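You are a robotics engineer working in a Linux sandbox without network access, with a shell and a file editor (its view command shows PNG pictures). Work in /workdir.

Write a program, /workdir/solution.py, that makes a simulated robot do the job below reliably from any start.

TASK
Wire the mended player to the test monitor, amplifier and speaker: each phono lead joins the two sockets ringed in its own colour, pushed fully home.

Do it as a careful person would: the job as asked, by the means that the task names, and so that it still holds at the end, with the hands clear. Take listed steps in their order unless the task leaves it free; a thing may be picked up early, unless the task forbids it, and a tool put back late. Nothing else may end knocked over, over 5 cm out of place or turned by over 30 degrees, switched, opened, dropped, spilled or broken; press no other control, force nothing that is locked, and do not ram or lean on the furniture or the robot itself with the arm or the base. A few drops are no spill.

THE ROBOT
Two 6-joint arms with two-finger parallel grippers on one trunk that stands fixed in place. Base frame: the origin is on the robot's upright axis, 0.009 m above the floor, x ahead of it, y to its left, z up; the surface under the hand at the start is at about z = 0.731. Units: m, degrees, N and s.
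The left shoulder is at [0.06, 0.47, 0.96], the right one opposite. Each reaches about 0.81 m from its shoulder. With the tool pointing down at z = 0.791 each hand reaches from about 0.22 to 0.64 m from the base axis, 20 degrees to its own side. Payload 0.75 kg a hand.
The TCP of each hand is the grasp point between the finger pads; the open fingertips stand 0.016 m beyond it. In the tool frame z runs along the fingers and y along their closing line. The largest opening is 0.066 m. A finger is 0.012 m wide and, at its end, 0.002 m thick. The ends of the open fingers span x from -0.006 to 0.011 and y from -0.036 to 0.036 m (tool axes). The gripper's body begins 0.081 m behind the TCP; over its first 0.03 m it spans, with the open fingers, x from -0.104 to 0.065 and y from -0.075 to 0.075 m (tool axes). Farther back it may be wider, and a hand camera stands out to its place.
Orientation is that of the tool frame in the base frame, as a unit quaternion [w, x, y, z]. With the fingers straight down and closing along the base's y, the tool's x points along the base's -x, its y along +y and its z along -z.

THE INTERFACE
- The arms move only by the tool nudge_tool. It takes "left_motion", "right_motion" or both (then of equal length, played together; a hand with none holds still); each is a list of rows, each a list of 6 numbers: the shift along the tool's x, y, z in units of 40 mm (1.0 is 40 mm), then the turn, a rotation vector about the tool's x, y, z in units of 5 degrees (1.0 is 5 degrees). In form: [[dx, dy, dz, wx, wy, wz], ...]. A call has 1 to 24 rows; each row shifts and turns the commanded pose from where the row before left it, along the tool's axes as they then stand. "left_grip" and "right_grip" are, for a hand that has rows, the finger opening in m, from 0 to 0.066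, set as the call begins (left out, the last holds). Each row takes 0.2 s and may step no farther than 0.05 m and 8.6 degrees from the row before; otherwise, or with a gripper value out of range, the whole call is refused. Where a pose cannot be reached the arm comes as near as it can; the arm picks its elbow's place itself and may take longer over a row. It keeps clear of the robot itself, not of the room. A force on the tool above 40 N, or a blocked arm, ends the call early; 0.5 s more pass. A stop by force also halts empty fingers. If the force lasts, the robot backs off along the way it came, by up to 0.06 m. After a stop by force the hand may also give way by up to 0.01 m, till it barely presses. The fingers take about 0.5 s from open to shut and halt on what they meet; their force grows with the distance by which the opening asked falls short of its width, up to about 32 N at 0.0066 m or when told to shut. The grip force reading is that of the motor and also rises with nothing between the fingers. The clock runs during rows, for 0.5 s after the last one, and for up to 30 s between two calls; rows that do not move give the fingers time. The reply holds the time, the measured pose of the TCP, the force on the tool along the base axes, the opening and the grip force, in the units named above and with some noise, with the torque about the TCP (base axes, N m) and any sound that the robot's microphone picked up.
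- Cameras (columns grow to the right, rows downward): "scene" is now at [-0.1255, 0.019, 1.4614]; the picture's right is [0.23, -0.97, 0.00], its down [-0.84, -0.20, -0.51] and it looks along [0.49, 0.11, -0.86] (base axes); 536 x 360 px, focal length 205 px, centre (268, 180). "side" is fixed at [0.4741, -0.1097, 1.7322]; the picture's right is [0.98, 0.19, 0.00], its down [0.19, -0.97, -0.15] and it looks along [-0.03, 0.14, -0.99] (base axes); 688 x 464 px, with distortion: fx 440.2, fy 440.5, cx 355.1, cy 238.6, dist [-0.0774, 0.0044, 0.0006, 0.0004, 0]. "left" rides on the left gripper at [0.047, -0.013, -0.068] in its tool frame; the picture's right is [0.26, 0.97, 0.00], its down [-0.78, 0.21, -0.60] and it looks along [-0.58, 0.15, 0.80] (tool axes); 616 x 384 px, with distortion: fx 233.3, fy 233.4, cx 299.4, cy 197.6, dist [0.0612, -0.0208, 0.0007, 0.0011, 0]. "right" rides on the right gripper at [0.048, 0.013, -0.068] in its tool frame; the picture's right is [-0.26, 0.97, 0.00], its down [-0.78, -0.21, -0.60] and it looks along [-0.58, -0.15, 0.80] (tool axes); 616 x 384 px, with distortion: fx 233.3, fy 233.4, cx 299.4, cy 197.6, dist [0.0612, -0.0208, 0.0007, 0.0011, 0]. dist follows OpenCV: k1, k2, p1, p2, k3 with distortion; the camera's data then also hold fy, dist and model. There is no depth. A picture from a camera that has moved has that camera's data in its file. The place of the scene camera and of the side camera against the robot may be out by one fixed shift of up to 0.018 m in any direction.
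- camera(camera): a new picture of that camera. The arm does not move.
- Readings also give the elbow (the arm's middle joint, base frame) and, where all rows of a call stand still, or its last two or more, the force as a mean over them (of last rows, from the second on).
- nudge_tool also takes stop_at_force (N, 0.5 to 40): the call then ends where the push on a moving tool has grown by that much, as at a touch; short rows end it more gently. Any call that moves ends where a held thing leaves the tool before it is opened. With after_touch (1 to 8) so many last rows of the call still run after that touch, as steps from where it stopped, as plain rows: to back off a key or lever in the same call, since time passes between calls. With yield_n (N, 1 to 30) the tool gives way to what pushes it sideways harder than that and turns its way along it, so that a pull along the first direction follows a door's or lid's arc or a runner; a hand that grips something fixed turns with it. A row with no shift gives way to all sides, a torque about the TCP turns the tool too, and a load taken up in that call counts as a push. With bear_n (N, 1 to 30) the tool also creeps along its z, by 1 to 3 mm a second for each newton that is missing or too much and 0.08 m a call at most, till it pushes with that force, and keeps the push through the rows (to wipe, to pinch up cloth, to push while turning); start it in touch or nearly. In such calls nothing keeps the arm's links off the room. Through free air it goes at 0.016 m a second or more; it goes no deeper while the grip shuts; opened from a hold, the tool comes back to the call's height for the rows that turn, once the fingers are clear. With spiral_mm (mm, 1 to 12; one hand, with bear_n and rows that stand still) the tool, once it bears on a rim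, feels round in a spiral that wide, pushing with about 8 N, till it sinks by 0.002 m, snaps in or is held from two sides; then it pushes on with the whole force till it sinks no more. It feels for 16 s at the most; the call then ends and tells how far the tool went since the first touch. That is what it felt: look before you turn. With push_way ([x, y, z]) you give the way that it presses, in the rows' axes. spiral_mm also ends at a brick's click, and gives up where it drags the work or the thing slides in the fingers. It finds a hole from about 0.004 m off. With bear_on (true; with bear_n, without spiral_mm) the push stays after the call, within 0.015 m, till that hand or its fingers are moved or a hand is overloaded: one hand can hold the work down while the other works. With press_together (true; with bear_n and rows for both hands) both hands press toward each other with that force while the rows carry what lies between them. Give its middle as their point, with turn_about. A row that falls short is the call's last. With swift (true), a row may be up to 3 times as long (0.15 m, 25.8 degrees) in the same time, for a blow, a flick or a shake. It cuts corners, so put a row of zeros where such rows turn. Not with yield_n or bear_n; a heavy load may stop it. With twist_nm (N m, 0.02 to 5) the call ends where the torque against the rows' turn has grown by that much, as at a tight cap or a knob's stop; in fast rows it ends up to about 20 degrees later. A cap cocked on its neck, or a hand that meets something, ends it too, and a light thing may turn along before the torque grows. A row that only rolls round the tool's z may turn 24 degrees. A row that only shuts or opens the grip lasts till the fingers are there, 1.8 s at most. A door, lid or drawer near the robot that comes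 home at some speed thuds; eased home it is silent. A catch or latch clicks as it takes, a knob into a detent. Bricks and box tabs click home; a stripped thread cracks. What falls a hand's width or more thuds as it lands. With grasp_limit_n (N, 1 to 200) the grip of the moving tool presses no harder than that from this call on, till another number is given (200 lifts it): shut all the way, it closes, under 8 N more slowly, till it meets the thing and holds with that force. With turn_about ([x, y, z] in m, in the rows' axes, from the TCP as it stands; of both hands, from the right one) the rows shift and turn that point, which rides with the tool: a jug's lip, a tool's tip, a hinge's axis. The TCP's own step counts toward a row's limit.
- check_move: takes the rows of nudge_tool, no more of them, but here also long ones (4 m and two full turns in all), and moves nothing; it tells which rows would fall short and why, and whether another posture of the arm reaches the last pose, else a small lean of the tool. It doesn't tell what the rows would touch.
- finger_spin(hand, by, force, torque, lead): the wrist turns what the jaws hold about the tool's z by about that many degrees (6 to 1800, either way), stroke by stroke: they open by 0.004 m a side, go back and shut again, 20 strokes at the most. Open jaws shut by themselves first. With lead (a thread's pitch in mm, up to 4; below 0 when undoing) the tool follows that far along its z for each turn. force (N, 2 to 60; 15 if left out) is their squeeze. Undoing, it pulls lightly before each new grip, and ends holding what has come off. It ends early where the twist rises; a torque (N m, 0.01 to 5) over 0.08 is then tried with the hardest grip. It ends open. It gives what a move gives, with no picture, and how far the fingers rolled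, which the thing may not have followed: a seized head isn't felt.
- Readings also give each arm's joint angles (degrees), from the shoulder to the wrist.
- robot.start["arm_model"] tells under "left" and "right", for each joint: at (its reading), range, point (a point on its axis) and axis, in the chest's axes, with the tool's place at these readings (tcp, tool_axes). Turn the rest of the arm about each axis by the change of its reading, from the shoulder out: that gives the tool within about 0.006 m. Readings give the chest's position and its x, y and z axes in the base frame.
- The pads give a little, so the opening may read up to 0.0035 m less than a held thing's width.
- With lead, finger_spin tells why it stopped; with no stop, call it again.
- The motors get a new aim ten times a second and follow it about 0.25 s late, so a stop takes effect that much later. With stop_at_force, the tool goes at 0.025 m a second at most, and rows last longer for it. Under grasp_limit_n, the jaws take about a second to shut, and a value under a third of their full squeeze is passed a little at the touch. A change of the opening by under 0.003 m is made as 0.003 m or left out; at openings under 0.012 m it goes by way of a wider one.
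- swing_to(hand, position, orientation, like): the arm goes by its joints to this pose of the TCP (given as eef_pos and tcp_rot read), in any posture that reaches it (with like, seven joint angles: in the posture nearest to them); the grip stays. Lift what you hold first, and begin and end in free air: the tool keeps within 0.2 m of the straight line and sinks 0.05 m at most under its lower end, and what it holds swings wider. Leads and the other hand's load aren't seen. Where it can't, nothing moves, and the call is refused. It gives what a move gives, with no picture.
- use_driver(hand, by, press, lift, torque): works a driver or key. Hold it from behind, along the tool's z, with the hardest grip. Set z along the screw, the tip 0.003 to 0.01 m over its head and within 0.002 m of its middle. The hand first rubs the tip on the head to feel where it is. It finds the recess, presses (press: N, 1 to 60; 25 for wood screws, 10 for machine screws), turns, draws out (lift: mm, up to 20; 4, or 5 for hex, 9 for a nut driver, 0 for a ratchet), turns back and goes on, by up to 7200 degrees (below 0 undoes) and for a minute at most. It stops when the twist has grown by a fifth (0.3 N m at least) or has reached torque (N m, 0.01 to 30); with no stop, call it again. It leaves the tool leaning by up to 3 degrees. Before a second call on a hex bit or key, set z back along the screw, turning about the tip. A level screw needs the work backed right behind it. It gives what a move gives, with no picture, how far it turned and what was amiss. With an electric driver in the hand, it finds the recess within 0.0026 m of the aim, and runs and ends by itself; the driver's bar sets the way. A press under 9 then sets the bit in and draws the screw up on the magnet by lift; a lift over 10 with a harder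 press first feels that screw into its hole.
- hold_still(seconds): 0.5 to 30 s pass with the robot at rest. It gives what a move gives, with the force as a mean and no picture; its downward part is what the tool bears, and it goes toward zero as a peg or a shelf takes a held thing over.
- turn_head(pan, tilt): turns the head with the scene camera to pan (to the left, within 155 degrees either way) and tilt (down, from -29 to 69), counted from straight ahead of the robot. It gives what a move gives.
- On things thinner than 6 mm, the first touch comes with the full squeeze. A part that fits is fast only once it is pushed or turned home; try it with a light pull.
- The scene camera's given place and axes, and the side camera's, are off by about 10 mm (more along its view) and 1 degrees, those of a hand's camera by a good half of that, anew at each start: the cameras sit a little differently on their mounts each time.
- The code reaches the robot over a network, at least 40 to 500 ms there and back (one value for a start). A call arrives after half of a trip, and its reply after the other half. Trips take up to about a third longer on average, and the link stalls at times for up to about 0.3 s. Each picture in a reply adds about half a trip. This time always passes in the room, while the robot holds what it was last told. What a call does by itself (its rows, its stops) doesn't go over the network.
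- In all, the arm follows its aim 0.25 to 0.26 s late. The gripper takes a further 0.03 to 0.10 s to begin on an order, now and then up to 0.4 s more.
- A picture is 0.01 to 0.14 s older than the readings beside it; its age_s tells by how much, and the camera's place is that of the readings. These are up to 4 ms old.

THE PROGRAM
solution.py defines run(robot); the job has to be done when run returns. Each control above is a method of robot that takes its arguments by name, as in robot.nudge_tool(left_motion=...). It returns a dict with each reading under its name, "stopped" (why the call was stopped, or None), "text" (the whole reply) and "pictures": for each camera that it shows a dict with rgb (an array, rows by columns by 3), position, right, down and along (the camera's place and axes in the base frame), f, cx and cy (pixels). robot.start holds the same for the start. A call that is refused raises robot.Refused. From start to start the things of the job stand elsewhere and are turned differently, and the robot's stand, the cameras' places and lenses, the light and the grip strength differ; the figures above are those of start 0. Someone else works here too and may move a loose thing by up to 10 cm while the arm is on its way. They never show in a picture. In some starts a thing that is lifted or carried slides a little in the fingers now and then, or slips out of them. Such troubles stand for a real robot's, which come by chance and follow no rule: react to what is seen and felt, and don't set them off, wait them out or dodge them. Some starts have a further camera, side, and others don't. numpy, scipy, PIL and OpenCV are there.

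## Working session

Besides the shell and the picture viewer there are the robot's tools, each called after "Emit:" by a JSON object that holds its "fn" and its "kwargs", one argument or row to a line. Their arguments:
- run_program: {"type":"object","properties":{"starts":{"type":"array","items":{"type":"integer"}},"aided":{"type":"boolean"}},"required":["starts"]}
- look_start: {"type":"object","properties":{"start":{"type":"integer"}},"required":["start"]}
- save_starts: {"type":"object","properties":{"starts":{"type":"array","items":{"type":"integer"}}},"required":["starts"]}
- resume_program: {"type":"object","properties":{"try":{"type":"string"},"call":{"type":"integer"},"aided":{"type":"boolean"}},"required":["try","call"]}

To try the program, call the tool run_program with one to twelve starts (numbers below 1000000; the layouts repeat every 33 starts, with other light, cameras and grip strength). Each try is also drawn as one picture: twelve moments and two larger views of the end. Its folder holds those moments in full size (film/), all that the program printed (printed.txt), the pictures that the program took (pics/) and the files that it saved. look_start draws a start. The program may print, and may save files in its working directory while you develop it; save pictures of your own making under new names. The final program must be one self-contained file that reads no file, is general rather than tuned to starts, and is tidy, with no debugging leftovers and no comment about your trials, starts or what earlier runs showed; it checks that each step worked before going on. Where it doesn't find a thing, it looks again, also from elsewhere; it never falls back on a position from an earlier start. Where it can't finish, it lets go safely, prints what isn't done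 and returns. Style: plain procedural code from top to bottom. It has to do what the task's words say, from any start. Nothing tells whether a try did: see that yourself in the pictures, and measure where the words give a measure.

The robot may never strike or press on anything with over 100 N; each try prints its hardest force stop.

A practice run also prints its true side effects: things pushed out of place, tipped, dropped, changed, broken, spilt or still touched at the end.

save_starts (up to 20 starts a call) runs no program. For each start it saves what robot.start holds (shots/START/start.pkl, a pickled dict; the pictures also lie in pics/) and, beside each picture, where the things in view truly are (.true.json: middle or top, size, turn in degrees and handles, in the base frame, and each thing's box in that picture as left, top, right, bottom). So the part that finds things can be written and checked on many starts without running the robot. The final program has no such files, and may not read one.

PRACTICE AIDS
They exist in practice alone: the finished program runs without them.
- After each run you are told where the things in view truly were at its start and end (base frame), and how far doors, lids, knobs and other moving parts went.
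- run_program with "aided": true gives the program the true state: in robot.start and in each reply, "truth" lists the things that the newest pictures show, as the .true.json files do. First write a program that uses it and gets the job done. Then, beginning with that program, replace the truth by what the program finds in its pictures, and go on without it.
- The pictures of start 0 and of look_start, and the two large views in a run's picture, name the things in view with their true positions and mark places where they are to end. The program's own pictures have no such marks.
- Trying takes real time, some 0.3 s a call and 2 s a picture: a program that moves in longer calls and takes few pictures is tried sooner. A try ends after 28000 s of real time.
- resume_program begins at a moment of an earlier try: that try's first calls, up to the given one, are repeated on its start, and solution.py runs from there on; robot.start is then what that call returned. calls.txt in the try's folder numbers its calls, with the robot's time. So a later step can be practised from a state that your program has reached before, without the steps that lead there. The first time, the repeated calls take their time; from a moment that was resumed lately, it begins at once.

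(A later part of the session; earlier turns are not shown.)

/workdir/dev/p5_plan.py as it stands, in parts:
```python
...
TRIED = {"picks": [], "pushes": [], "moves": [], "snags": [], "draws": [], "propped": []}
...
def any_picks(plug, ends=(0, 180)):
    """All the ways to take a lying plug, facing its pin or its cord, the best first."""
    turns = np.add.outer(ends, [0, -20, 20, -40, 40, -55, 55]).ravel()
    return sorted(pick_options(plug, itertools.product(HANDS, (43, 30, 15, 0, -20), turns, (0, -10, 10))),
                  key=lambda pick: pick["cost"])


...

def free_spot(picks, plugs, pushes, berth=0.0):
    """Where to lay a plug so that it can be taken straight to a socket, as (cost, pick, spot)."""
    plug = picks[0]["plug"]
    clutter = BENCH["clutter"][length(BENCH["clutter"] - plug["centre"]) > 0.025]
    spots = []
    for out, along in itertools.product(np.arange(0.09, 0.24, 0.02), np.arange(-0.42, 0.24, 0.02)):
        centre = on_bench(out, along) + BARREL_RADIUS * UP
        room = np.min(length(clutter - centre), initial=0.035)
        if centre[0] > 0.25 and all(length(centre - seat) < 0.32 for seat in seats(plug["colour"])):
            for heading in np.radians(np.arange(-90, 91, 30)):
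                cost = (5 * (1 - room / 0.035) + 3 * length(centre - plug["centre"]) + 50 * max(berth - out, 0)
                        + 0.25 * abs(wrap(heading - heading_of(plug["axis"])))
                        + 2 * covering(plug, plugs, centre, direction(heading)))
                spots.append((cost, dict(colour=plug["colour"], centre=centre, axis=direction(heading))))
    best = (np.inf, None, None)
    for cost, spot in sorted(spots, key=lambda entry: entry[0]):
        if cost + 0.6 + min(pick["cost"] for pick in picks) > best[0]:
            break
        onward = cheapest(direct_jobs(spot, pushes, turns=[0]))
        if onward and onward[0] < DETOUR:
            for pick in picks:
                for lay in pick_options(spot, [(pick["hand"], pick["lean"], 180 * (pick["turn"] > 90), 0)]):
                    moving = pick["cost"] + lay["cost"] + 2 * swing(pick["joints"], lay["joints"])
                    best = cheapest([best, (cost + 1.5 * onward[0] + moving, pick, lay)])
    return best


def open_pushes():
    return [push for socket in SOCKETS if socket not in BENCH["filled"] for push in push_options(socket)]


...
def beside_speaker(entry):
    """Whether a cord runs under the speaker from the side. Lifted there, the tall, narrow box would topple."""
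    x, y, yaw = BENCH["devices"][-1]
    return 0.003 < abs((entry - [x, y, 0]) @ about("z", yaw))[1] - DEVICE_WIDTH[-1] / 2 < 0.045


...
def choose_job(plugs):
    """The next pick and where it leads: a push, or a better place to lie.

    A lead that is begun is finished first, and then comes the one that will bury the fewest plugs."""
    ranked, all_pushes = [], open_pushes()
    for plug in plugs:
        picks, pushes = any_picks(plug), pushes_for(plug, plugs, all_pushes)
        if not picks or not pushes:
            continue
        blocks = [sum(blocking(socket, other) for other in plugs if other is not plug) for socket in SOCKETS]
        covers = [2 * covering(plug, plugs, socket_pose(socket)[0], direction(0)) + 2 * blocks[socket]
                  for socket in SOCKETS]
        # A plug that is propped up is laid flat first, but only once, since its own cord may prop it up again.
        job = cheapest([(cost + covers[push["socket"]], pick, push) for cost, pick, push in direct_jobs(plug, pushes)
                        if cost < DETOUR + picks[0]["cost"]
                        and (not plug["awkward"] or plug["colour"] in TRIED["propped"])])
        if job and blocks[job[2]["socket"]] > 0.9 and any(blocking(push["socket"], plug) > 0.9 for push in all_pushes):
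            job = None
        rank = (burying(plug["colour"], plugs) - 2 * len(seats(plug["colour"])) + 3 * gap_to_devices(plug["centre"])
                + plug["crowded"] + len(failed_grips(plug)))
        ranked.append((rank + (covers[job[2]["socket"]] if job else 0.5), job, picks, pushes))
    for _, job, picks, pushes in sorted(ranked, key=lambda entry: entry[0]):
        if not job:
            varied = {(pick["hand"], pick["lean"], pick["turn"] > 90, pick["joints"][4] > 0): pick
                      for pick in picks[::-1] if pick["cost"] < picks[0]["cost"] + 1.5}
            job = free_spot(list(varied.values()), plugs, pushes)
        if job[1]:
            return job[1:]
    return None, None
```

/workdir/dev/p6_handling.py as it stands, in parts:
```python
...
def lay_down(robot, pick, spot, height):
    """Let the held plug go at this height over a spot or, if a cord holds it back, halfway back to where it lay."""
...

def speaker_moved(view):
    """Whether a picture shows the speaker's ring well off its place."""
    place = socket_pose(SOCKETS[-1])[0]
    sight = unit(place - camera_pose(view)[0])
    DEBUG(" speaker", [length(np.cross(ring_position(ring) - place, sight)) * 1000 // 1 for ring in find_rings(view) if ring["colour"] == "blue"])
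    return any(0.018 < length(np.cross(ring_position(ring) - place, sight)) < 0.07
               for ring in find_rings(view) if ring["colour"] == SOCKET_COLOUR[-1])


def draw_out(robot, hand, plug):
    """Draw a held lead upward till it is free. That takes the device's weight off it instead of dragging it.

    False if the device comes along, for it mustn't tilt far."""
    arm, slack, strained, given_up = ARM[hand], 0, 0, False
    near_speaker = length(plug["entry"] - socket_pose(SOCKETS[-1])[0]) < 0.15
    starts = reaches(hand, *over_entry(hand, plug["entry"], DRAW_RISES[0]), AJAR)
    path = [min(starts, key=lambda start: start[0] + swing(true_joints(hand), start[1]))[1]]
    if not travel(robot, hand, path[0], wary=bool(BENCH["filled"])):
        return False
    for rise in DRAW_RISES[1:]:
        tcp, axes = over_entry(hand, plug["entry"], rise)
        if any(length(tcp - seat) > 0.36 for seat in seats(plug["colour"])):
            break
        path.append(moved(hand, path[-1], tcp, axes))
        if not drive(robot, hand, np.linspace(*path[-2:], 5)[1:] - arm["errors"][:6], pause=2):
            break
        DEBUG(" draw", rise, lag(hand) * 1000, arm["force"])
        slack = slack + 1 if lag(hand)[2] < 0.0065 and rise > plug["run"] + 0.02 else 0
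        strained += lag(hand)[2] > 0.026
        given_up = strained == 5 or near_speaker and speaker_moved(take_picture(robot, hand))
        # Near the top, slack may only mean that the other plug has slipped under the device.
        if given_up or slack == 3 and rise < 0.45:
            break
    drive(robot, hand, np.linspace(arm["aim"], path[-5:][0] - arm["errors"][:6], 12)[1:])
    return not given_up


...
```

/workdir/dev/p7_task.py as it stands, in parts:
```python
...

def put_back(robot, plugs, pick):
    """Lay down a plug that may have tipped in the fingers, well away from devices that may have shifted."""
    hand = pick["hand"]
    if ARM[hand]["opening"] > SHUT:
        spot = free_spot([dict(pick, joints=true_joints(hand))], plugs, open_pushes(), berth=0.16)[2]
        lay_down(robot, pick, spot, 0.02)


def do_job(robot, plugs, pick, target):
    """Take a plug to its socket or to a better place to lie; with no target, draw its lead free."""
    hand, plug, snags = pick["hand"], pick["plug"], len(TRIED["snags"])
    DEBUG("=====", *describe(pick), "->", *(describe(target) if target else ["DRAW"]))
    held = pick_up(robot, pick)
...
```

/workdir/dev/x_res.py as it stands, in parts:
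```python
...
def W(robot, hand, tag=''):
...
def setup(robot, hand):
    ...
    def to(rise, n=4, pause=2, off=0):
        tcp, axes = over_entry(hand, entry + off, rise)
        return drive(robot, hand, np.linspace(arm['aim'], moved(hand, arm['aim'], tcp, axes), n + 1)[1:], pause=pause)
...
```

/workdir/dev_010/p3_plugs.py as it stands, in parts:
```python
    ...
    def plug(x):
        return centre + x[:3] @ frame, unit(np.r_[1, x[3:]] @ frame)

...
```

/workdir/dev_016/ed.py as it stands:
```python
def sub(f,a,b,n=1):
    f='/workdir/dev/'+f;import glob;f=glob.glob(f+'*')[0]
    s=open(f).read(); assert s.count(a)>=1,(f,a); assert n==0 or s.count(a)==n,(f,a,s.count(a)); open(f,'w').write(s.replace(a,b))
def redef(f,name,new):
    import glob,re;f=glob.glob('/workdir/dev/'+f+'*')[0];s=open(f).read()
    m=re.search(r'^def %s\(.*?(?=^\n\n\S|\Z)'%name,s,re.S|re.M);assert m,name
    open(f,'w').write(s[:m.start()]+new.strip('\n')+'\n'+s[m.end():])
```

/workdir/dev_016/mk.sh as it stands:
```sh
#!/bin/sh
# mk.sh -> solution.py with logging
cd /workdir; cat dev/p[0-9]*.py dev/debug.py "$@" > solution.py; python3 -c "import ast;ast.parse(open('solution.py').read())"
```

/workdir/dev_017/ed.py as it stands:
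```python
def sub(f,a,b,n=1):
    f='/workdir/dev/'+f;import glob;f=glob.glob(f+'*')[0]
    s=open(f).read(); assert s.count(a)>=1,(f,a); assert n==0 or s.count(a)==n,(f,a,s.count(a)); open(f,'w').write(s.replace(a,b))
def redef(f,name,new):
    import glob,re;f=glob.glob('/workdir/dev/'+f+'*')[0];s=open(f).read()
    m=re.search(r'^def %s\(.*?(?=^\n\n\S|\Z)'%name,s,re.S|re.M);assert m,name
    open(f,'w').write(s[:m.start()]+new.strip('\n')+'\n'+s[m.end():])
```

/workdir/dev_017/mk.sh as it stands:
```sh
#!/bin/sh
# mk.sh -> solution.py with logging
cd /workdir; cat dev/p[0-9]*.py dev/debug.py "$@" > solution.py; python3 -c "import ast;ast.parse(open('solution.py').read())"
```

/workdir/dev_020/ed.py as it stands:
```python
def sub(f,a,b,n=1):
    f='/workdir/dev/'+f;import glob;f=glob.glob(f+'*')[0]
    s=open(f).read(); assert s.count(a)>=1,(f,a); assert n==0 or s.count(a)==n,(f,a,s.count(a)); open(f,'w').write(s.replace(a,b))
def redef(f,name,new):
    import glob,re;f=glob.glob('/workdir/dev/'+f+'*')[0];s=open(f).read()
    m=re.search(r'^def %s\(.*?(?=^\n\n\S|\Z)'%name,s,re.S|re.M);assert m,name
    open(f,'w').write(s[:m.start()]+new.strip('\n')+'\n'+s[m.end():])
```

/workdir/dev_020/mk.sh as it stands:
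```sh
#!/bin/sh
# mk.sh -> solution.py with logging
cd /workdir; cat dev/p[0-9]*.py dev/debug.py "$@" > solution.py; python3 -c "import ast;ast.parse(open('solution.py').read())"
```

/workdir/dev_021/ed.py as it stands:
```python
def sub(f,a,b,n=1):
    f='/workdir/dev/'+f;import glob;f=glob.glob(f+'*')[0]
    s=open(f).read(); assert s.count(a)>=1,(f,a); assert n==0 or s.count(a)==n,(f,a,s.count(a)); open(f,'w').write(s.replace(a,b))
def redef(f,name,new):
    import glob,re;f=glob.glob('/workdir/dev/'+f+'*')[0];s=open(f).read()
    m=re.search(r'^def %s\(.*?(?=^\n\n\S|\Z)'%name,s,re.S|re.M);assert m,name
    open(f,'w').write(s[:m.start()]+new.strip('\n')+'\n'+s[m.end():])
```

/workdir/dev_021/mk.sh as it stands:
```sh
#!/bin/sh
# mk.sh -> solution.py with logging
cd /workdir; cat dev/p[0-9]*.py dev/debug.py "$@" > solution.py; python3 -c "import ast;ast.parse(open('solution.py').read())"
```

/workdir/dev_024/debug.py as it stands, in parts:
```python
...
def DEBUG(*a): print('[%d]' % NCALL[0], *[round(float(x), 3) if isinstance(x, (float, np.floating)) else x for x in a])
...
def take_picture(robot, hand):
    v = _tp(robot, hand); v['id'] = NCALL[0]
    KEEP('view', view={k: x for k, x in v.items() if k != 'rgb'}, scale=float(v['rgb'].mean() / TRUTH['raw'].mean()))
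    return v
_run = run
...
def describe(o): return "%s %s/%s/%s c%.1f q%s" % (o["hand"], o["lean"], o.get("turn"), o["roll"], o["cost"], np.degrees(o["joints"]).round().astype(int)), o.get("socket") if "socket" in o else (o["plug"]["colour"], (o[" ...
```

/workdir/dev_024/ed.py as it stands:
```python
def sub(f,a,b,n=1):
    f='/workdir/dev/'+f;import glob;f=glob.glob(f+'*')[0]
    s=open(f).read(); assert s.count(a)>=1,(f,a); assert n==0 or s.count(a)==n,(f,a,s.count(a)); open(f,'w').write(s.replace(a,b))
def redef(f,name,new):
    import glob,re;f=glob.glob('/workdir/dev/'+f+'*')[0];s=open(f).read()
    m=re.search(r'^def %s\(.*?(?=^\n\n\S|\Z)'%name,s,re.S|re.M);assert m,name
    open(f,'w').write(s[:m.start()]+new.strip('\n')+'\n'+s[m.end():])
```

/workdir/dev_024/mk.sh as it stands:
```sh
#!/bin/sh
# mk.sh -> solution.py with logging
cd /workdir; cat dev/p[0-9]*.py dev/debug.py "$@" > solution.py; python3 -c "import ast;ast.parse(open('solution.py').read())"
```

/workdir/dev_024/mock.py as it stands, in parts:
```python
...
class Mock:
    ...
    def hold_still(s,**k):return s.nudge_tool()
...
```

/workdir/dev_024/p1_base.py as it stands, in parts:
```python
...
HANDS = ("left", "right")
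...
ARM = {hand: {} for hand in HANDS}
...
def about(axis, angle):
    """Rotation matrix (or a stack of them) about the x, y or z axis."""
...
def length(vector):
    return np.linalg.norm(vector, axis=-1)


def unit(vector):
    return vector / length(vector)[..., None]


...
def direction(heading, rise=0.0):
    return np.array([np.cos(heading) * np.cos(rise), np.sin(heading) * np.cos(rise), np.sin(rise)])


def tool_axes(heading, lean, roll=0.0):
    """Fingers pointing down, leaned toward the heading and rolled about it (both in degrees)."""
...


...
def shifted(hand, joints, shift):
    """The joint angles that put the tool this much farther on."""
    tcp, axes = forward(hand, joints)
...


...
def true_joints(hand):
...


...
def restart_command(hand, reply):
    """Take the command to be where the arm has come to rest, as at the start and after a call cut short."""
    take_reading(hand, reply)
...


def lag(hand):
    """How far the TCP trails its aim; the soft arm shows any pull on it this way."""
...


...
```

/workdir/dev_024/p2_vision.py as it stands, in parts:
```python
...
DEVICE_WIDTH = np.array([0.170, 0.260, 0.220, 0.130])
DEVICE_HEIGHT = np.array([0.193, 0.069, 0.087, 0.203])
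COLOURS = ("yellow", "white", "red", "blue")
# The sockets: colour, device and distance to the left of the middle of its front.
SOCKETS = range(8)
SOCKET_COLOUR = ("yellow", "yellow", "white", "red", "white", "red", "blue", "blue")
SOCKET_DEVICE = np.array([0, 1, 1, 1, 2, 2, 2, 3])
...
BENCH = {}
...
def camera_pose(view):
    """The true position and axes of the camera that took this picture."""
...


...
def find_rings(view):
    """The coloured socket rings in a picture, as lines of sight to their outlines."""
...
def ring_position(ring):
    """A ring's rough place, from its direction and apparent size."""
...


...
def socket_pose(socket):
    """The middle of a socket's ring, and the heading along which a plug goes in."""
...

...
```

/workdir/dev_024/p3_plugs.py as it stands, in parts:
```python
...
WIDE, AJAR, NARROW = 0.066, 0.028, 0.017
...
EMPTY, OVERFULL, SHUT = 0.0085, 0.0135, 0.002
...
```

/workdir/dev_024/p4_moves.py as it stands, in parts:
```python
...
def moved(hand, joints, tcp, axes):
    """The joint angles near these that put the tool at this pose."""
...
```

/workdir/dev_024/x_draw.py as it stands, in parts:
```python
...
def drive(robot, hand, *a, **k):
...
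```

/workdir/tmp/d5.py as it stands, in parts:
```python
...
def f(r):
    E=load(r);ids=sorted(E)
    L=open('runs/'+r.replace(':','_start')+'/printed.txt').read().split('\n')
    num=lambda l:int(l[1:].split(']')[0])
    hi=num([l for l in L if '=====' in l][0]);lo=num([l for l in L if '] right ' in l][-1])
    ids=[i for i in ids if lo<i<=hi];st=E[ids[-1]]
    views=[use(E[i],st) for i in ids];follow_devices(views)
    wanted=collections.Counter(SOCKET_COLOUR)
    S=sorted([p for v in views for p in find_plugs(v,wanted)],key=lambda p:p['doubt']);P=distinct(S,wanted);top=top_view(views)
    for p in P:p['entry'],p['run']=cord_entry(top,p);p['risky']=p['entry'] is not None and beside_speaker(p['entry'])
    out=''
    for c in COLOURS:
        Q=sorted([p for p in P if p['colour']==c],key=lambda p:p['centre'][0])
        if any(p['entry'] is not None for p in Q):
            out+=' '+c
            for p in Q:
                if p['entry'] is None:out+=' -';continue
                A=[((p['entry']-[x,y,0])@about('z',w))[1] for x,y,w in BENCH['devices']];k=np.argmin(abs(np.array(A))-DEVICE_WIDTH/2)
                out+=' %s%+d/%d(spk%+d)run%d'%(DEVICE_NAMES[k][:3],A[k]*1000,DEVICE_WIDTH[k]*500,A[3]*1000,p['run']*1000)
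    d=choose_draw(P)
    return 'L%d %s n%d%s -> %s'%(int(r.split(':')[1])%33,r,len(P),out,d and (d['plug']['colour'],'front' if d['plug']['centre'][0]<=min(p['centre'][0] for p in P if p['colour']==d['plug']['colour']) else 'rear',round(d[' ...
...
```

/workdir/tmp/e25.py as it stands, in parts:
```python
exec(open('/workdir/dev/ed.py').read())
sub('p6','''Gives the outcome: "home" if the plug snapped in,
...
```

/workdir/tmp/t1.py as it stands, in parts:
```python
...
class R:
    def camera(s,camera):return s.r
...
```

```bash
cd /workdir && cat > dev/x_e1.py <<'EOF'
COL, ROWYAW, RISE0 = 'white', -5, 0.32
_cd = choose_draw
def choose_draw(plugs):
    Wh = sorted([p for p in plugs if p['colour'] == 'white'], key=lambda p: p['centre'][0])
    if not TRIED['draws']:
        Wh[0]['risky'] = True
        DEBUG('picks', [describe(p)[0] for p in any_picks(Wh[1])[:6]])
    return _cd(plugs)
def experiment(robot):
    hand = 'left'; to = setup(robot, hand); arm = ARM[hand]
    TRUTH['first'] = {'monitor': np.array([576, 163, 846, -95, 0.]), 'player': np.array([580, -69, 784, -95, 0.])}
    to(0.2, 24); restart_command(hand, robot.hold_still(seconds=1)); W(robot, hand, 'down')
    axes = tool_axes(np.radians(-90), 0)
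    def go(p, n=4): return drive(robot, hand, np.linspace(arm['aim'], moved(hand, arm['aim'], np.array(p), axes), n + 1)[1:], pause=2)
    go([0.35, 0.0, 0.9], 20); go([0.35, -0.06, 0.8], 20); drive(robot, hand, [], WIDE, pause=4); go([0.35, 0.1, 1.0], 20)
    r = dict(robot.hold_still(seconds=1)); r['pictures'] = {h: robot.camera(camera=h)['pictures'][h] for h in HANDS}; robot.start = r
    _run(robot)
EOF
sh dev/mk.sh dev/x_draw.py dev/x_res.py dev/x_e1.py
```

```text
(no output)
```

Emit:
{"fn": "resume_program", "kwargs": {
  "try": "025_start2027",
  "call": 87,
  "aided": true
}}

```text
start 2027: the program ran to its end; ended at 553 s after 166 calls; force stops 0; side effects: tv monitor tipped; picture: runs/031_start2027/film.png
truly, at the start (base frame, m): yellow phono lead middle [0.372, 0.06, 0.752]; yellow phono plug middle [0.275, -0.04, 0.755], turned -36.0 degrees; yellow phono plug middle [0.311, -0.065, 0.755], turned -39.0 degrees; white phono lead middle [0.454, 0.016, 0.752]; white phono plug middle [0.401, -0.113, 0.755], turned 167.0 degrees; white phono plug middle [0.443, -0.123, 0.755], turned 167.0 degrees; red phono lead middle [0.4, -0.368, 0.752]; red phono plug middle [0.354, -0.24, 0.755], turned -168.0 degrees; red phono plug middle [0.397, -0.231, 0.755], turned -158.0 degrees; blue phono lead middle [0.336, -0.468, 0.752]; blue phono plug middle [0.323, -0.33, 0.755], turned 177.0 degrees; blue phono plug middle [0.367, -0.332, 0.755], turned 177.0 degrees; test amplifier middle [0.557, -0.323, 0.793], turned -95.0 degrees; test speaker middle [0.525, -0.513, 0.851], turned -94.0 degrees; test monitor middle [0.576, 0.163, 0.846], turned -95.0 degrees; mended player middle [0.58, -0.069, 0.784], turned -95.0 degrees
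truly, at the end (base frame, m): yellow phono lead middle [0.372, 0.06, 0.752]; yellow phono plug middle [0.275, -0.04, 0.755], turned -35.0 degrees; yellow phono plug middle [0.311, -0.065, 0.755], turned -35.0 degrees; white phono lead middle [0.339, 0.181, 0.758]; white phono plug middle [0.414, 0.054, 0.759], turned 11.0 degrees; white phono plug middle [0.347, 0.107, 0.755], turned 130.0 degrees; red phono lead middle [0.4, -0.368, 0.752]; red phono plug middle [0.354, -0.24, 0.755], turned -168.0 degrees; red phono plug middle [0.397, -0.231, 0.755], turned -158.0 degrees; blue phono lead middle [0.336, -0.468, 0.752]; blue phono plug middle [0.323, -0.33, 0.755], turned 177.0 degrees; blue phono plug middle [0.367, -0.332, 0.755], turned 177.0 degrees; test speaker middle [0.525, -0.513, 0.851], turned -94.0 degrees; test amplifier middle [0.557, -0.323, 0.793], turned -95.0 degrees; test monitor middle [0.625, 0.361, 0.834], turned -113.0 degrees; blue cloth middle [0.573, 0.553, 0.77], its own corners [[0.697, 0.492, 0.75], [0.659, 0.572, 0.75], [0.515, 0.622, 0.75], [0.435, 0.485, 0.771]], 28% lying open
p [400, 112, 961] lag [-2.7 -9.8  6.2] F [ 7.9 -4.6 -6.9] P[350, -91, 756] P[405, 103, 950] mon[-10, 13, 0, -9, 0]
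[106]  draw 0.22 [-2.7 -9.8  6.2] [ 7.9 -4.6 -6.9]
[108]   W  tcp [397, 116, 967] lag [ -4.6 -13.4  19.8] F [ 13.2  -8.1 -12.9] P[350, -91, 756] P[402, 107, 956] mon[-10, 13, 0, -9, 0]
[108]  draw 0.24 [ -4.6 -13.4  19.8] [ 13.2  -8.1 -12.9]
[110]   W  tcp [395, 119, 986] lag [ -6.3 -15.9  20.5] F [  7.3  -3.8 -16.9] P[355, -78, 756] P[400, 110, 975] mon[-13, 32, 7, -16, 6]
[110]  draw 0.26 [ -6.3 -15.9  20.5] [  7.3  -3.8 -16.9]
[112]   W  tcp [391, 121, 1008] lag [ -7.6 -17.5  18.3] F [  6.4  -0.4 -16. ] P[358, -70, 756] P[397, 112, 997] mon[-8, 48, 15, -16, 15]
[112]  draw 0.28 [ -7.6 -17.5  18.3] [  6.4  -0.4 -16. ]
[114]   W  tcp [388, 121, 1030] lag [ -8.6 -17.2  15.5] F [  4.1  -0.5 -14.6] P[361, -57, 755] P[394, 111, 1019] mon[-1, 66, 23, -16, 24]
[114]  draw 0.3 [ -8.6 -17.2  15.5] [  4.1  -0.5 -14.6]
[116]   W  tcp [374, 110, 1070] lag [ 1.4 -5.7 -4.6] F [ 0.   1.2 -3.1] P[412, 54, 755] P[380, 99, 1060] mon[49, 198, -12, -18, 90]
[116]  draw 0.32 [ 1.4 -5.7 -4.6] [ 0.   1.2 -3.1]
[118]   W  tcp [370, 110, 1089] lag [ 0.1 -6.1 -4.1] F [ 0.8  0.1 -3.5] P[412, 54, 755] P[376, 99, 1079] mon[49, 198, -12, -18, 90]
[118]  draw 0.34 [ 0.1 -6.1 -4.1] [ 0.8  0.1 -3.5]
[120]   W  tcp [366, 112, 1109] lag [-0.2 -7.1 -5.3] F [ 1.1 -0.2 -2.5] P[412, 54, 755] P[372, 100, 1100]
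[120]  draw 0.36 [-0.2 -7.1 -5.3] [ 1.1 -0.2 -2.5]
[122]   W  tcp [384, 108, 1029] lag [-0.4 -4.7 -3.3] F [ 0.  -1.6  2. ] P[411, 54, 755] P[390, 97, 1019] mon[49, 198, -12, -18, 90]
[165] scan 8 of 8 r(356,-242,102 u0.28) r(400,-233,101 u0.20) b(325,-331,88) y(278,-37,-125) b(369,-334,88 c0.3) y(313,-62,-125) w(416,58,-79 c1.0) w(345,106,40)
[166]   W END tcp [345, -380, 888] lag [ 0.7 -0.2  2.5] F [-4.1 -0.8  0.3] P[414, 54, 759] P[347, 107, 755] mon[49, 198, -12, -18, 90]
Traceback (most recent call last):
  File "solution.py", line 1969, in run
    try: experiment(_R(robot))
         ~~~~~~~~~~^^^^^^^^^^^
  File "solution.py", line 1987, in experiment
    _run(robot)
    ~~~~^^^^^^^
  File "solution.py", line 1847, in run
    wire_up(robot)
    ~~~~~~~^^^^^^^
  File "solution.py", line 1830, in wire_up
    do_job(robot, plugs, pick, target)
    ~~~~~~^^^^^^^^^^^^^^^^^^^^^^^^^^^^
  File "solution.py", line 1932, in do_job
    WATCH(robot, pick['hand'], 'END'); raise RuntimeError('done')
                                       ^^^^^^^^^^^^^^^^^^^^^^^^^^
RuntimeError: done
```

```bash
cd /workdir && rm -f tmp/a.png; python3 - <<'EOF'
import cv2,glob,numpy as np
a=cv2.imread('/workdir/runs/026_start2027/pics/119_left.png')[::-1,::-1][290:380,185:305]
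b=cv2.imread('/workdir/runs/025_start2027/pics/144_left.png')[::-1,::-1][290:380,130:250]
c=cv2.imread('/workdir/runs/025_start2027/pics/024_left.png')[::-1,::-1][220:310,150:270]
cv2.imwrite('/workdir/tmp/a.png',cv2.resize(np.hstack([a,b,c]),None,fx=4,fy=4,interpolation=cv2.INTER_CUBIC))
EOF
```

```text
(no output)
```

View /workdir/tmp/a.png

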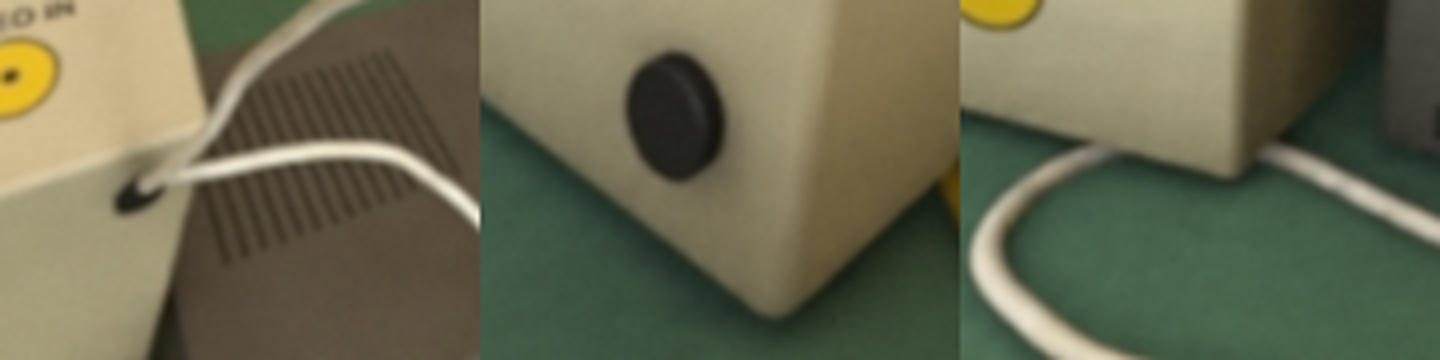

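```bash
cd /workdir && cat > dev/x_e1.py <<'EOF'
COL, ROWYAW, RISE0 = 'white', -5, 0.32
def experiment(robot):
    hand = 'left'; to = setup(robot, hand); arm = ARM[hand]
    TRUTH['first'] = {'monitor': np.array([576, 163, 846, -95, 0.]), 'player': np.array([580, -69, 784, -95, 0.])}
    W(robot, hand, 'start'); robot.hold_still(seconds=25); W(robot, hand, 'held')
    to(0.2, 24); restart_command(hand, robot.hold_still(seconds=1)); W(robot, hand, 'down')
    foot = np.array([0.475, 0.125, 0.755])
    def go(p, axes, n=4): return drive(robot, hand, np.linspace(arm['aim'], moved(hand, moved(hand, arm['aim'], p, axes), p, axes), n + 1)[1:], pause=2)
    for az, el in ((-110, 30),):
        way = direction(np.radians(az), np.radians(el)); axes = tool_axes(np.radians(az), 15)
        go(foot + [-0.1, -0.1, 0.18], axes, 20); go(foot + 0.22 * way, axes, 16)
        for d in np.arange(0.25, 0.36, 0.015):
            if not go(foot + d * way, axes): break
            W(robot, hand, '%d/%d %.3f' % (az, el, d))
        go(foot + 0.22 * way, axes, 16); W(robot, hand, 'back')
        take_picture(robot, hand)
EOF
sh dev/mk.sh dev/x_res.py dev/x_e1.py
```

```text
(no output)
```

Emit:
{"fn": "resume_program", "kwargs": {
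  "try": "025_start2027",
  "call": 87,
  "aided": true
}}

```text
start 2027: the program ran to its end; ended at 277 s after 31 calls; force stops 0; side effects: white phono a is still touched; picture: runs/032_start2027/film.png
truly, at the start (base frame, m): yellow phono lead middle [0.372, 0.06, 0.752]; yellow phono plug middle [0.275, -0.04, 0.755], turned -36.0 degrees; yellow phono plug middle [0.311, -0.065, 0.755], turned -39.0 degrees; white phono lead middle [0.454, 0.016, 0.752]; white phono plug middle [0.401, -0.113, 0.755], turned 167.0 degrees; white phono plug middle [0.443, -0.123, 0.755], turned 167.0 degrees; red phono lead middle [0.4, -0.368, 0.752]; red phono plug middle [0.354, -0.24, 0.755], turned -168.0 degrees; red phono plug middle [0.397, -0.231, 0.755], turned -158.0 degrees; blue phono lead middle [0.336, -0.468, 0.752]; blue phono plug middle [0.323, -0.33, 0.755], turned 177.0 degrees; blue phono plug middle [0.367, -0.332, 0.755], turned 177.0 degrees; test amplifier middle [0.557, -0.323, 0.793], turned -95.0 degrees; test speaker middle [0.525, -0.513, 0.851], turned -94.0 degrees; test monitor middle [0.576, 0.163, 0.846], turned -95.0 degrees; mended player middle [0.58, -0.069, 0.784], turned -95.0 degrees
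truly, at the end (base frame, m): yellow phono lead middle [0.372, 0.06, 0.752]; yellow phono plug middle [0.275, -0.04, 0.755], turned -36.0 degrees; yellow phono plug middle [0.311, -0.066, 0.755], turned 146.0 degrees; white phono lead middle [0.457, 0.029, 0.755]; white phono plug middle [0.391, -0.031, 0.8], turned -127.0 degrees; white phono plug middle [0.45, -0.102, 0.755], turned 171.0 degrees; red phono lead middle [0.4, -0.368, 0.752]; red phono plug middle [0.354, -0.24, 0.755], turned -168.0 degrees; red phono plug middle [0.397, -0.231, 0.755], turned -158.0 degrees; blue phono lead middle [0.336, -0.468, 0.752]; blue phono plug middle [0.323, -0.33, 0.755], turned 177.0 degrees; blue phono plug middle [0.367, -0.332, 0.755], turned 177.0 degrees; mended player middle [0.58, -0.069, 0.784], turned -95.0 degrees; test monitor middle [0.566, 0.176, 0.846], turned -104.0 degrees; test speaker middle [0.525, -0.513, 0.851], turned -94.0 degrees; test amplifier middle [0.557, -0.323, 0.793], turned -95.0 degrees
[4] start tcp [386, 134, 1038] lag [0. 0. 0.] F [  6.  -1. -18.] P[453, -102, 755] mon[-3, 11, 5, -9, 4]
[6] held tcp [386, 134, 1038] lag [0. 0. 0.] F [  6.  -1. -18.] P[453, -102, 755] mon[-3, 11, 5, -9, 4]
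[10] down tcp [412, 110, 959] lag [0. 0. 0.] F [ 0. -1.  3.] P[451, -102, 755] mon[-10, 13, 0, -9, 0]
[14] -110/30 0.250 tcp [321, 37, 849] lag [-3. -1. 10.] F [ 2. -4. -1.] P[449, -102, 755] mon[-10, 13, 0, -9, 0]
[16] -110/30 0.265 tcp [307, 32, 840] lag [-1. -3. 19.] F [ 7. -7. -3.] P[449, -102, 755] mon[-10, 13, 0, -9, 0]
[18] -110/30 0.280 tcp [298, 26, 846] lag [-3. -3. 14.] F [-2.  4. -0.] P[449, -102, 755] mon[-10, 13, 0, -9, 0]
[20] -110/30 0.295 tcp [288, 21, 846] lag [-4. -3. 15.] F [ 6. -6. -1.] P[449, -102, 755] mon[-10, 13, 0, -9, 0]
[22] -110/30 0.310 tcp [281, 17, 844] lag [-7. -4. 17.] F [ 4. -4. -2.] P[449, -102, 755] mon[-10, 13, 0, -9, 0]
[24] -110/30 0.325 tcp [277, 14, 846] lag [-16.  -8.  16.] F [ 6. -2. -1.] P[449, -102, 755] mon[-10, 13, 0, -9, 0]
[26] -110/30 0.340 tcp [273, 13, 843] lag [-23. -12.  21.] F [ 9. -2. -4.] P[449, -102, 755] mon[-10, 13, 0, -9, 0]
[28] -110/30 0.355 tcp [269, 11, 843] lag [-33. -16.  22.] F [10.  2. -5.] P[450, -102, 755] mon[-10, 13, 0, -9, 0]
[30] back tcp [395, -28, 813] lag [-3. -3. 20.] F [ 6. -8. -1.] P[450, -102, 755] mon[-10, 13, 0, -9, 0]
```

```bash
cd /workdir && cat > dev/x_e1.py <<'EOF'
COL, ROWYAW, RISE0 = 'white', -5, 0.32
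def experiment(robot):
    hand = 'left'; to = setup(robot, hand); arm = ARM[hand]
    TRUTH['first'] = {'monitor': np.array([576, 163, 846, -95, 0.]), 'player': np.array([580, -69, 784, -95, 0.])}
    to(0.2, 24); restart_command(hand, robot.hold_still(seconds=1)); W(robot, hand, 'down')
    for off in ([-0.08, 0.15, 0], [-0.08, -0.15, 0], [-0.08, 0.15, 0]):
        off = np.array(off); to(0.12, 20, off=off)
        for rise in np.arange(0.16, 0.3, 0.02):
            if not to(rise, off=off): return
            if W(robot, hand, '%.2f %.2f' % (off[1], rise)) > 6 or length(lag(hand)) > 0.05: break
        to(0.12, 20, off=off)
    W(robot, hand, 'back'); take_picture(robot, hand)
EOF
sh dev/mk.sh dev/x_res.py dev/x_e1.py
```

```text
(no output)
```

Emit:
{"fn": "resume_program", "kwargs": {
  "try": "025_start2027",
  "call": 87,
  "aided": true
}}

```text
start 2027: the program ran to its end; ended at 291 s after 52 calls; force stops 0; side effects: none; picture: runs/033_start2027/film.png
truly, at the start (base frame, m): yellow phono lead middle [0.372, 0.06, 0.752]; yellow phono plug middle [0.275, -0.04, 0.755], turned -36.0 degrees; yellow phono plug middle [0.311, -0.065, 0.755], turned -39.0 degrees; white phono lead middle [0.454, 0.016, 0.752]; white phono plug middle [0.401, -0.113, 0.755], turned 167.0 degrees; white phono plug middle [0.443, -0.123, 0.755], turned 167.0 degrees; red phono lead middle [0.4, -0.368, 0.752]; red phono plug middle [0.354, -0.24, 0.755], turned -168.0 degrees; red phono plug middle [0.397, -0.231, 0.755], turned -158.0 degrees; blue phono lead middle [0.336, -0.468, 0.752]; blue phono plug middle [0.323, -0.33, 0.755], turned 177.0 degrees; blue phono plug middle [0.367, -0.332, 0.755], turned 177.0 degrees; test amplifier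 middle [0.557, -0.323, 0.793], turned -95.0 degrees; test speaker middle [0.525, -0.513, 0.851], turned -94.0 degrees; test monitor middle [0.576, 0.163, 0.846], turned -95.0 degrees; mended player middle [0.58, -0.069, 0.784], turned -95.0 degrees
truly, at the end (base frame, m): yellow phono lead middle [0.372, 0.06, 0.752]; yellow phono plug middle [0.275, -0.04, 0.755], turned -36.0 degrees; yellow phono plug middle [0.311, -0.065, 0.755], turned -39.0 degrees; white phono lead middle [0.419, 0.131, 0.771]; white phono plug middle [0.297, 0.197, 0.755], turned -129.0 degrees; white phono plug middle [0.456, -0.068, 0.755], turned -180.0 degrees; red phono lead middle [0.4, -0.368, 0.752]; red phono plug middle [0.354, -0.24, 0.755], turned -168.0 degrees; red phono plug middle [0.397, -0.231, 0.755], turned -158.0 degrees; blue phono lead middle [0.336, -0.468, 0.752]; blue phono plug middle [0.323, -0.33, 0.755], turned 177.0 degrees; blue phono plug middle [0.367, -0.332, 0.755], turned 177.0 degrees; test monitor middle [0.555, 0.194, 0.846], turned -116.0 degrees; test speaker middle [0.525, -0.513, 0.851], turned -94.0 degrees; test amplifier middle [0.557, -0.323, 0.793], turned -95.0 degrees; blue cloth middle [0.573, 0.553, 0.77], its own corners [[0.697, 0.493, 0.75], [0.659, 0.572, 0.75], [0.515, 0.622, 0.75], [0.435, 0.485, 0.771]], 28% lying open
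[7] down tcp [412, 110, 960] lag [0. 0. 0.] F [ 0. -1.  3.] P[451, -101, 755] mon[-10, 13, 0, -9, 0]
[10] 0.15 0.16 tcp [340, 283, 879] lag [ 2. -3.  3.] F [ 6. -3. -2.] P[452, -101, 755] mon[-10, 13, 0, -9, 0]
[12] 0.15 0.18 tcp [336, 284, 899] lag [ 1. -3.  2.] F [ 5. -2. -2.] P[452, -101, 755] mon[-10, 13, 0, -9, 0]
[14] 0.15 0.20 tcp [333, 284, 919] lag [ 0. -3.  2.] F [ 5. -3. -0.] P[452, -101, 755] mon[-10, 13, 0, -9, 0]
[16] 0.15 0.22 tcp [327, 284, 937] lag [ 1. -2.  3.] F [ 2. -1. -6.] P[453, -101, 755] mon[-10, 13, 0, -9, 0]
[18] 0.15 0.24 tcp [323, 282, 955] lag [2. 0. 5.] F [  7.  -5. -11.] P[453, -101, 755] mon[-10, 13, 0, -9, 0]
[20] 0.15 0.26 tcp [318, 283, 971] lag [ 2. -0.  8.] F [  9.  -7. -11.] P[455, -86, 755] mon[-15, 21, 0, -15, 0]
[22] 0.15 0.28 tcp [312, 286, 986] lag [ 3. -3. 13.] F [  8.  -3. -16.] P[457, -62, 755] mon[-21, 34, 0, -22, 0]
[26] -0.15 0.16 tcp [349, -10, 868] lag [ -7. -10.  14.] F [ 6. -8. -3.] P[454, -62, 755] mon[-21, 34, 0, -22, 0]
[28] -0.15 0.18 tcp [347, -7, 884] lag [-10. -12.  17.] F [ 6. -5. -4.] P[454, -62, 755] mon[-21, 34, 0, -22, 0]
[30] -0.15 0.20 tcp [344, -7, 904] lag [-11. -12.  17.] F [ 7. -6. -2.] P[454, -62, 755] mon[-21, 34, 0, -22, 0]
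[32] -0.15 0.22 tcp [343, -4, 921] lag [-14. -14.  19.] F [ 8. -6. -3.] P[455, -62, 755] mon[-21, 34, 0, -22, 0]
[34] -0.15 0.24 tcp [341, -1, 935] lag [-17. -17.  25.] F [ 8. -5. -6.] P[455, -62, 755] mon[-21, 34, 0, -22, 0]
[36] -0.15 0.26 tcp [340, 4, 948] lag [-20. -21.  32.] F [10. -5. -9.] P[456, -62, 755] mon[-21, 34, 0, -22, 0]
[38] -0.15 0.28 tcp [342, 7, 963] lag [-27. -24.  36.] F [ 10.  -0. -11.] P[456, -68, 755] mon[-21, 30, 0, -21, 0]
[42] 0.15 0.16 tcp [341, 284, 879] lag [ 1. -4.  3.] F [ 6. -1. -2.] P[456, -68, 755] mon[-21, 31, 0, -21, 0]
[44] 0.15 0.18 tcp [336, 284, 898] lag [ 2. -3.  3.] F [ 5. -2. -2.] P[456, -68, 755] mon[-21, 31, 0, -21, 0]
[46] 0.15 0.20 tcp [332, 284, 918] lag [ 1. -3.  2.] F [ 4. -3. -1.] P[456, -68, 755] mon[-21, 31, 0, -21, 0]
[48] 0.15 0.22 tcp [328, 285, 937] lag [ 1. -3.  3.] F [ 1. -0. -5.] P[456, -68, 755] mon[-21, 31, 0, -21, 0]
[50] 0.15 0.24 tcp [323, 285, 956] lag [ 1. -3.  4.] F [ 0.  0. -5.] P[456, -68, 755] mon[-21, 31, 0, -21, 0]
[51]   !! stopped in row 6 (left hand): the held thing left the tool; the commanded pose is now the measured one ['heard: thud', 'stopped in row 6 (left hand): the held thing left the tool; the commanded pose is now the measured one']
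```

```bash
cd /workdir && R="020:68 020:70 020:72 020:73 020:74 020:77 024:110 024:79 024:113 019:80 019:82 024:120 020:90 024:92 024:128 024:1021" && python3 tmp/d5.py $R > tmp/old.txt; python3 - <<'EOF'
exec(open('/workdir/dev/ed.py').read())
sub('p2','''COLOURS = ("yellow"''','''# The monitor and the speaker are tall enough to topple; they and their sockets come first and last.
TALL = (0, -1)
COLOURS = ("yellow"''')
redef('p5','beside_speaker','''
def from_side(entry):
    """Whether a cord runs under a tall device from the side. Lifted there, the narrow box would topple."""
    asides = [abs((entry - [x, y, 0]) @ about("z", yaw))[1] for x, y, yaw in BENCH["devices"]]
    return any(0.003 < asides[device] - DEVICE_WIDTH[device] / 2 < 0.045 for device in TALL)
''')
sub('p7','beside_speaker(','from_side(')
redef('p6','speaker_moved','''
def ring_moved(view, socket):
    """Whether a picture shows a socket's ring well off its place, for the width of its device."""
    place, least = socket_pose(socket)[0], 0.15 * DEVICE_WIDTH[SOCKET_DEVICE[socket]]
    sight = unit(place - camera_pose(view)[0])
    DEBUG(" ring moved", socket, [length(np.cross(ring_position(ring) - place, sight)) * 1000 // 1 for ring in find_rings(view) if ring["colour"] == SOCKET_COLOUR[socket]])
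    return any(least < length(np.cross(ring_position(ring) - place, sight)) < 0.07
               for ring in find_rings(view) if ring["colour"] == SOCKET_COLOUR[socket])
''')
sub('p6','''    near_speaker = length(plug["entry"] - socket_pose(SOCKETS[-1])[0]) < 0.15
''','''    watched = [socket for socket in TALL if length(plug["entry"] - socket_pose(socket)[0]) < 0.15]
''')
sub('p6','near_speaker and speaker_moved(take_picture(robot, hand))','any(ring_moved(take_picture(robot, hand), socket) for socket in watched)')
sub('p5','''def free_spot(picks, plugs, pushes, berth=0.0):
    """Where to lay a plug so that it can be taken straight to a socket, as (cost, pick, spot)."""''','''def free_spot(picks, plugs, pushes, near, berth=0.0):
    """Where near this point to lay a plug so that it can be taken straight to a socket, as (cost, pick, spot)."""''')
sub('p5','3 * length(centre - plug["centre"]) + 50','3 * length(centre - near) + 50')
sub('p5','free_spot(list(varied.values()), plugs, pushes)','free_spot(list(varied.values()), plugs, pushes, picks[0]["plug"]["centre"])')
redef('p7','put_back','''
def put_back(robot, plugs, pick):
    """Lay down a plug that may have tipped in the fingers, well away from devices that may have shifted.

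    It goes in front of its own sockets, for a lead that gets hooked on a distant one is too short to reach them."""
    hand, colour = pick["hand"], pick["plug"]["colour"]
    if ARM[hand]["opening"] > SHUT:
        middle = np.mean([socket_pose(socket)[0] for socket in SOCKETS if SOCKET_COLOUR[socket] == colour], 0)
        spot = free_spot([dict(pick, joints=true_joints(hand))], plugs, open_pushes(), middle - [0.16, 0, 0], 0.16)[2]
        DEBUG(" put back", spot and describe(spot), middle * 1000)
        lay_down(robot, pick, spot, 0.02)
''')
EOF
sed -i 's/beside_speaker/from_side/' tmp/d5.py; python3 tmp/d5.py $R > tmp/new.txt; cat tmp/new.txt | sed -E 's/\(spk[-+0-9]*\)//g'; diff tmp/old.txt tmp/new.txt | grep -c '^>' ; diff tmp/old.txt tmp/new.txt | grep '^<' | sed 's/.*-> //'
```

```text
L2 020:68 n8 white mon+47/85run274 mon+27/85run209 -> ('white', 'front', np.float64(0.3))
L4 020:70 n8 white mon-48/85run149 pla+103/130run84 red amp-49/110run264 amp+1/110run179 -> ('red', 'front', np.float64(0.3))
L6 020:72 n8 white pla+115/130run249 pla+52/130run184 -> ('white', 'rear', np.float64(2.6))
L7 020:73 n8 white mon-36/85run144 pla+119/130run84 -> ('white', 'front', np.float64(0.5))
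L8 020:74 n8 white mon-89/85run269 pla+130/130run219 -> ('white', 'front', np.float64(0.3))
L11 020:77 n7 yellow pla+106/130run204 pla-2/130run104 -> ('yellow', 'rear', np.float64(2.1))
L11 024:110 n7 yellow pla+106/130run204 pla-2/130run104 -> ('yellow', 'rear', np.float64(2.2))
L13 024:79 n8 red - amp-105/110run169 -> ('red', 'front', np.float64(0.3))
L14 024:113 n8 white mon-55/85run259 pla+129/130run194 red spe+67/65run279 amp-110/110run199 -> ('white', 'front', np.float64(0.3))
L14 019:80 n8 white mon-55/85run264 pla+128/130run194 red - amp-110/110run199 -> ('red', 'front', np.float64(0.0))
L16 019:82 n8 white mon+45/85run264 mon-27/85run169 -> ('white', 'front', np.float64(0.0))
L21 024:120 n8 red amp-104/110run219 amp-15/110run139 -> ('red', 'rear', np.float64(0.0))
L24 020:90 n8 white mon+53/85run274 mon+21/85run199 -> ('white', 'front', np.float64(0.0))
L26 024:92 n8 blue spe-81/65run279 spe-51/65run199 -> ('blue', 'rear', np.float64(1.5))
L29 024:128 n8 red spe+47/65run249 amp-92/110run189 -> ('red', 'front', np.float64(0.0))
L31 024:1021 n8 red amp-68/110run224 amp+40/110run119 -> ('red', 'front', np.float64(1.3))
3
('white', 'front', np.float64(1.4))
('yellow', 'front', np.float64(1.7))
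('yellow', 'front', np.float64(1.5))
```

```bash
cd /workdir && grep -E "^L(13|14|21|26|29)" tmp/new.txt; python3 tmp/d5.py 024:1003 024:112 020:79 017:13 023:145 023:178 023:211 023:46 017:39 2>&1 | cut -c1-150
```

```text
L13 024:79 n8 red - amp-105/110(spk+83)run169 -> ('red', 'front', np.float64(0.3))
L14 024:113 n8 white mon-55/85(spk+623)run259 pla+129/130(spk+577)run194 red spe+67/65(spk+67)run279 amp-110/110(spk+83)run199 -> ('white', 'front', np.float64(0.3))
L14 019:80 n8 white mon-55/85(spk+623)run264 pla+128/130(spk+576)run194 red - amp-110/110(spk+82)run199 -> ('red', 'front', np.float64(0.0))
L21 024:120 n8 red amp-104/110(spk+88)run219 amp-15/110(spk+175)run139 -> ('red', 'rear', np.float64(0.0))
L26 024:92 n8 blue spe-81/65(spk-81)run279 spe-51/65(spk-51)run199 -> ('blue', 'rear', np.float64(1.5))
L29 024:128 n8 red spe+47/65(spk+47)run249 amp-92/110(spk+98)run189 -> ('red', 'front', np.float64(0.0))
L13 024:1003 n8 red - amp-105/110(spk+83)run169 -> ('red', 'front', np.float64(0.3))
L13 024:112 n8 red - amp-105/110(spk+82)run169 -> ('red', 'front', np.float64(0.3))
L13 020:79 n8 red - amp-105/110(spk+83)run169 -> ('red', 'front', np.float64(0.3))
L13 017:13 n8 red - amp-105/110(spk+83)run169 -> ('red', 'front', np.float64(0.3))
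L13 023:145 n8 red - amp-105/110(spk+83)run169 -> ('red', 'front', np.float64(0.3))
L13 023:178 n8 red - amp-104/110(spk+84)run169 -> ('red', 'front', np.float64(0.3))
L13 023:211 n8 red - amp-105/110(spk+83)run169 -> ('red', 'front', np.float64(0.3))
L13 023:46 n8 red - amp-105/110(spk+83)run169 -> ('red', 'front', np.float64(0.3))
L6 017:39 n8 white pla+113/130(spk+558)run244 pla+51/130(spk+496)run184 -> ('white', 'front', np.float64(4.8))
```

```bash
cd /workdir && python3 - <<'EOF'
exec(open('/workdir/dev/ed.py').read())
sub('p5','/ 2 < 0.045 for device','/ 2 < 0.03 for device')
s=open('/workdir/dev/x_draw.py').read()
EOF
R="020:68 020:70 020:72 020:73 020:74 020:77 024:110 024:79 024:113 019:80 019:82 024:120 020:90 024:92 024:128 024:1021"; python3 tmp/d5.py $R > tmp/new.txt; diff tmp/old.txt tmp/new.txt; cat > dev/x_e1.py <<'EOF'
COL, ROWYAW, RISE0 = 'white', -5, 0.32
def experiment(robot):
    hand = 'left'; to = setup(robot, hand); arm = ARM[hand]
    TRUTH['first'] = {'monitor': np.array([576, 163, 846, -95, 0.]), 'player': np.array([580, -69, 784, -95, 0.])}
    to(0.2, 24); restart_command(hand, robot.hold_still(seconds=1)); W(robot, hand, 'down')
    axes = tool_axes(np.radians(-90), 0)
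    def go(p, n=4): return drive(robot, hand, np.linspace(arm['aim'], moved(hand, arm['aim'], np.array(p), axes), n + 1)[1:], pause=2)
    go([0.35, 0.0, 0.9], 20); go([0.35, -0.06, 0.8], 20); drive(robot, hand, [], WIDE, pause=4); go([0.35, 0.1, 1.0], 20)
    r = dict(robot.hold_still(seconds=1)); r['pictures'] = {h: robot.camera(camera=h)['pictures'][h] for h in HANDS}; robot.start = r
    _run(robot)
EOF
sh dev/mk.sh dev/x_draw.py dev/x_res.py dev/x_e1.py
```

```text
(no output)
```

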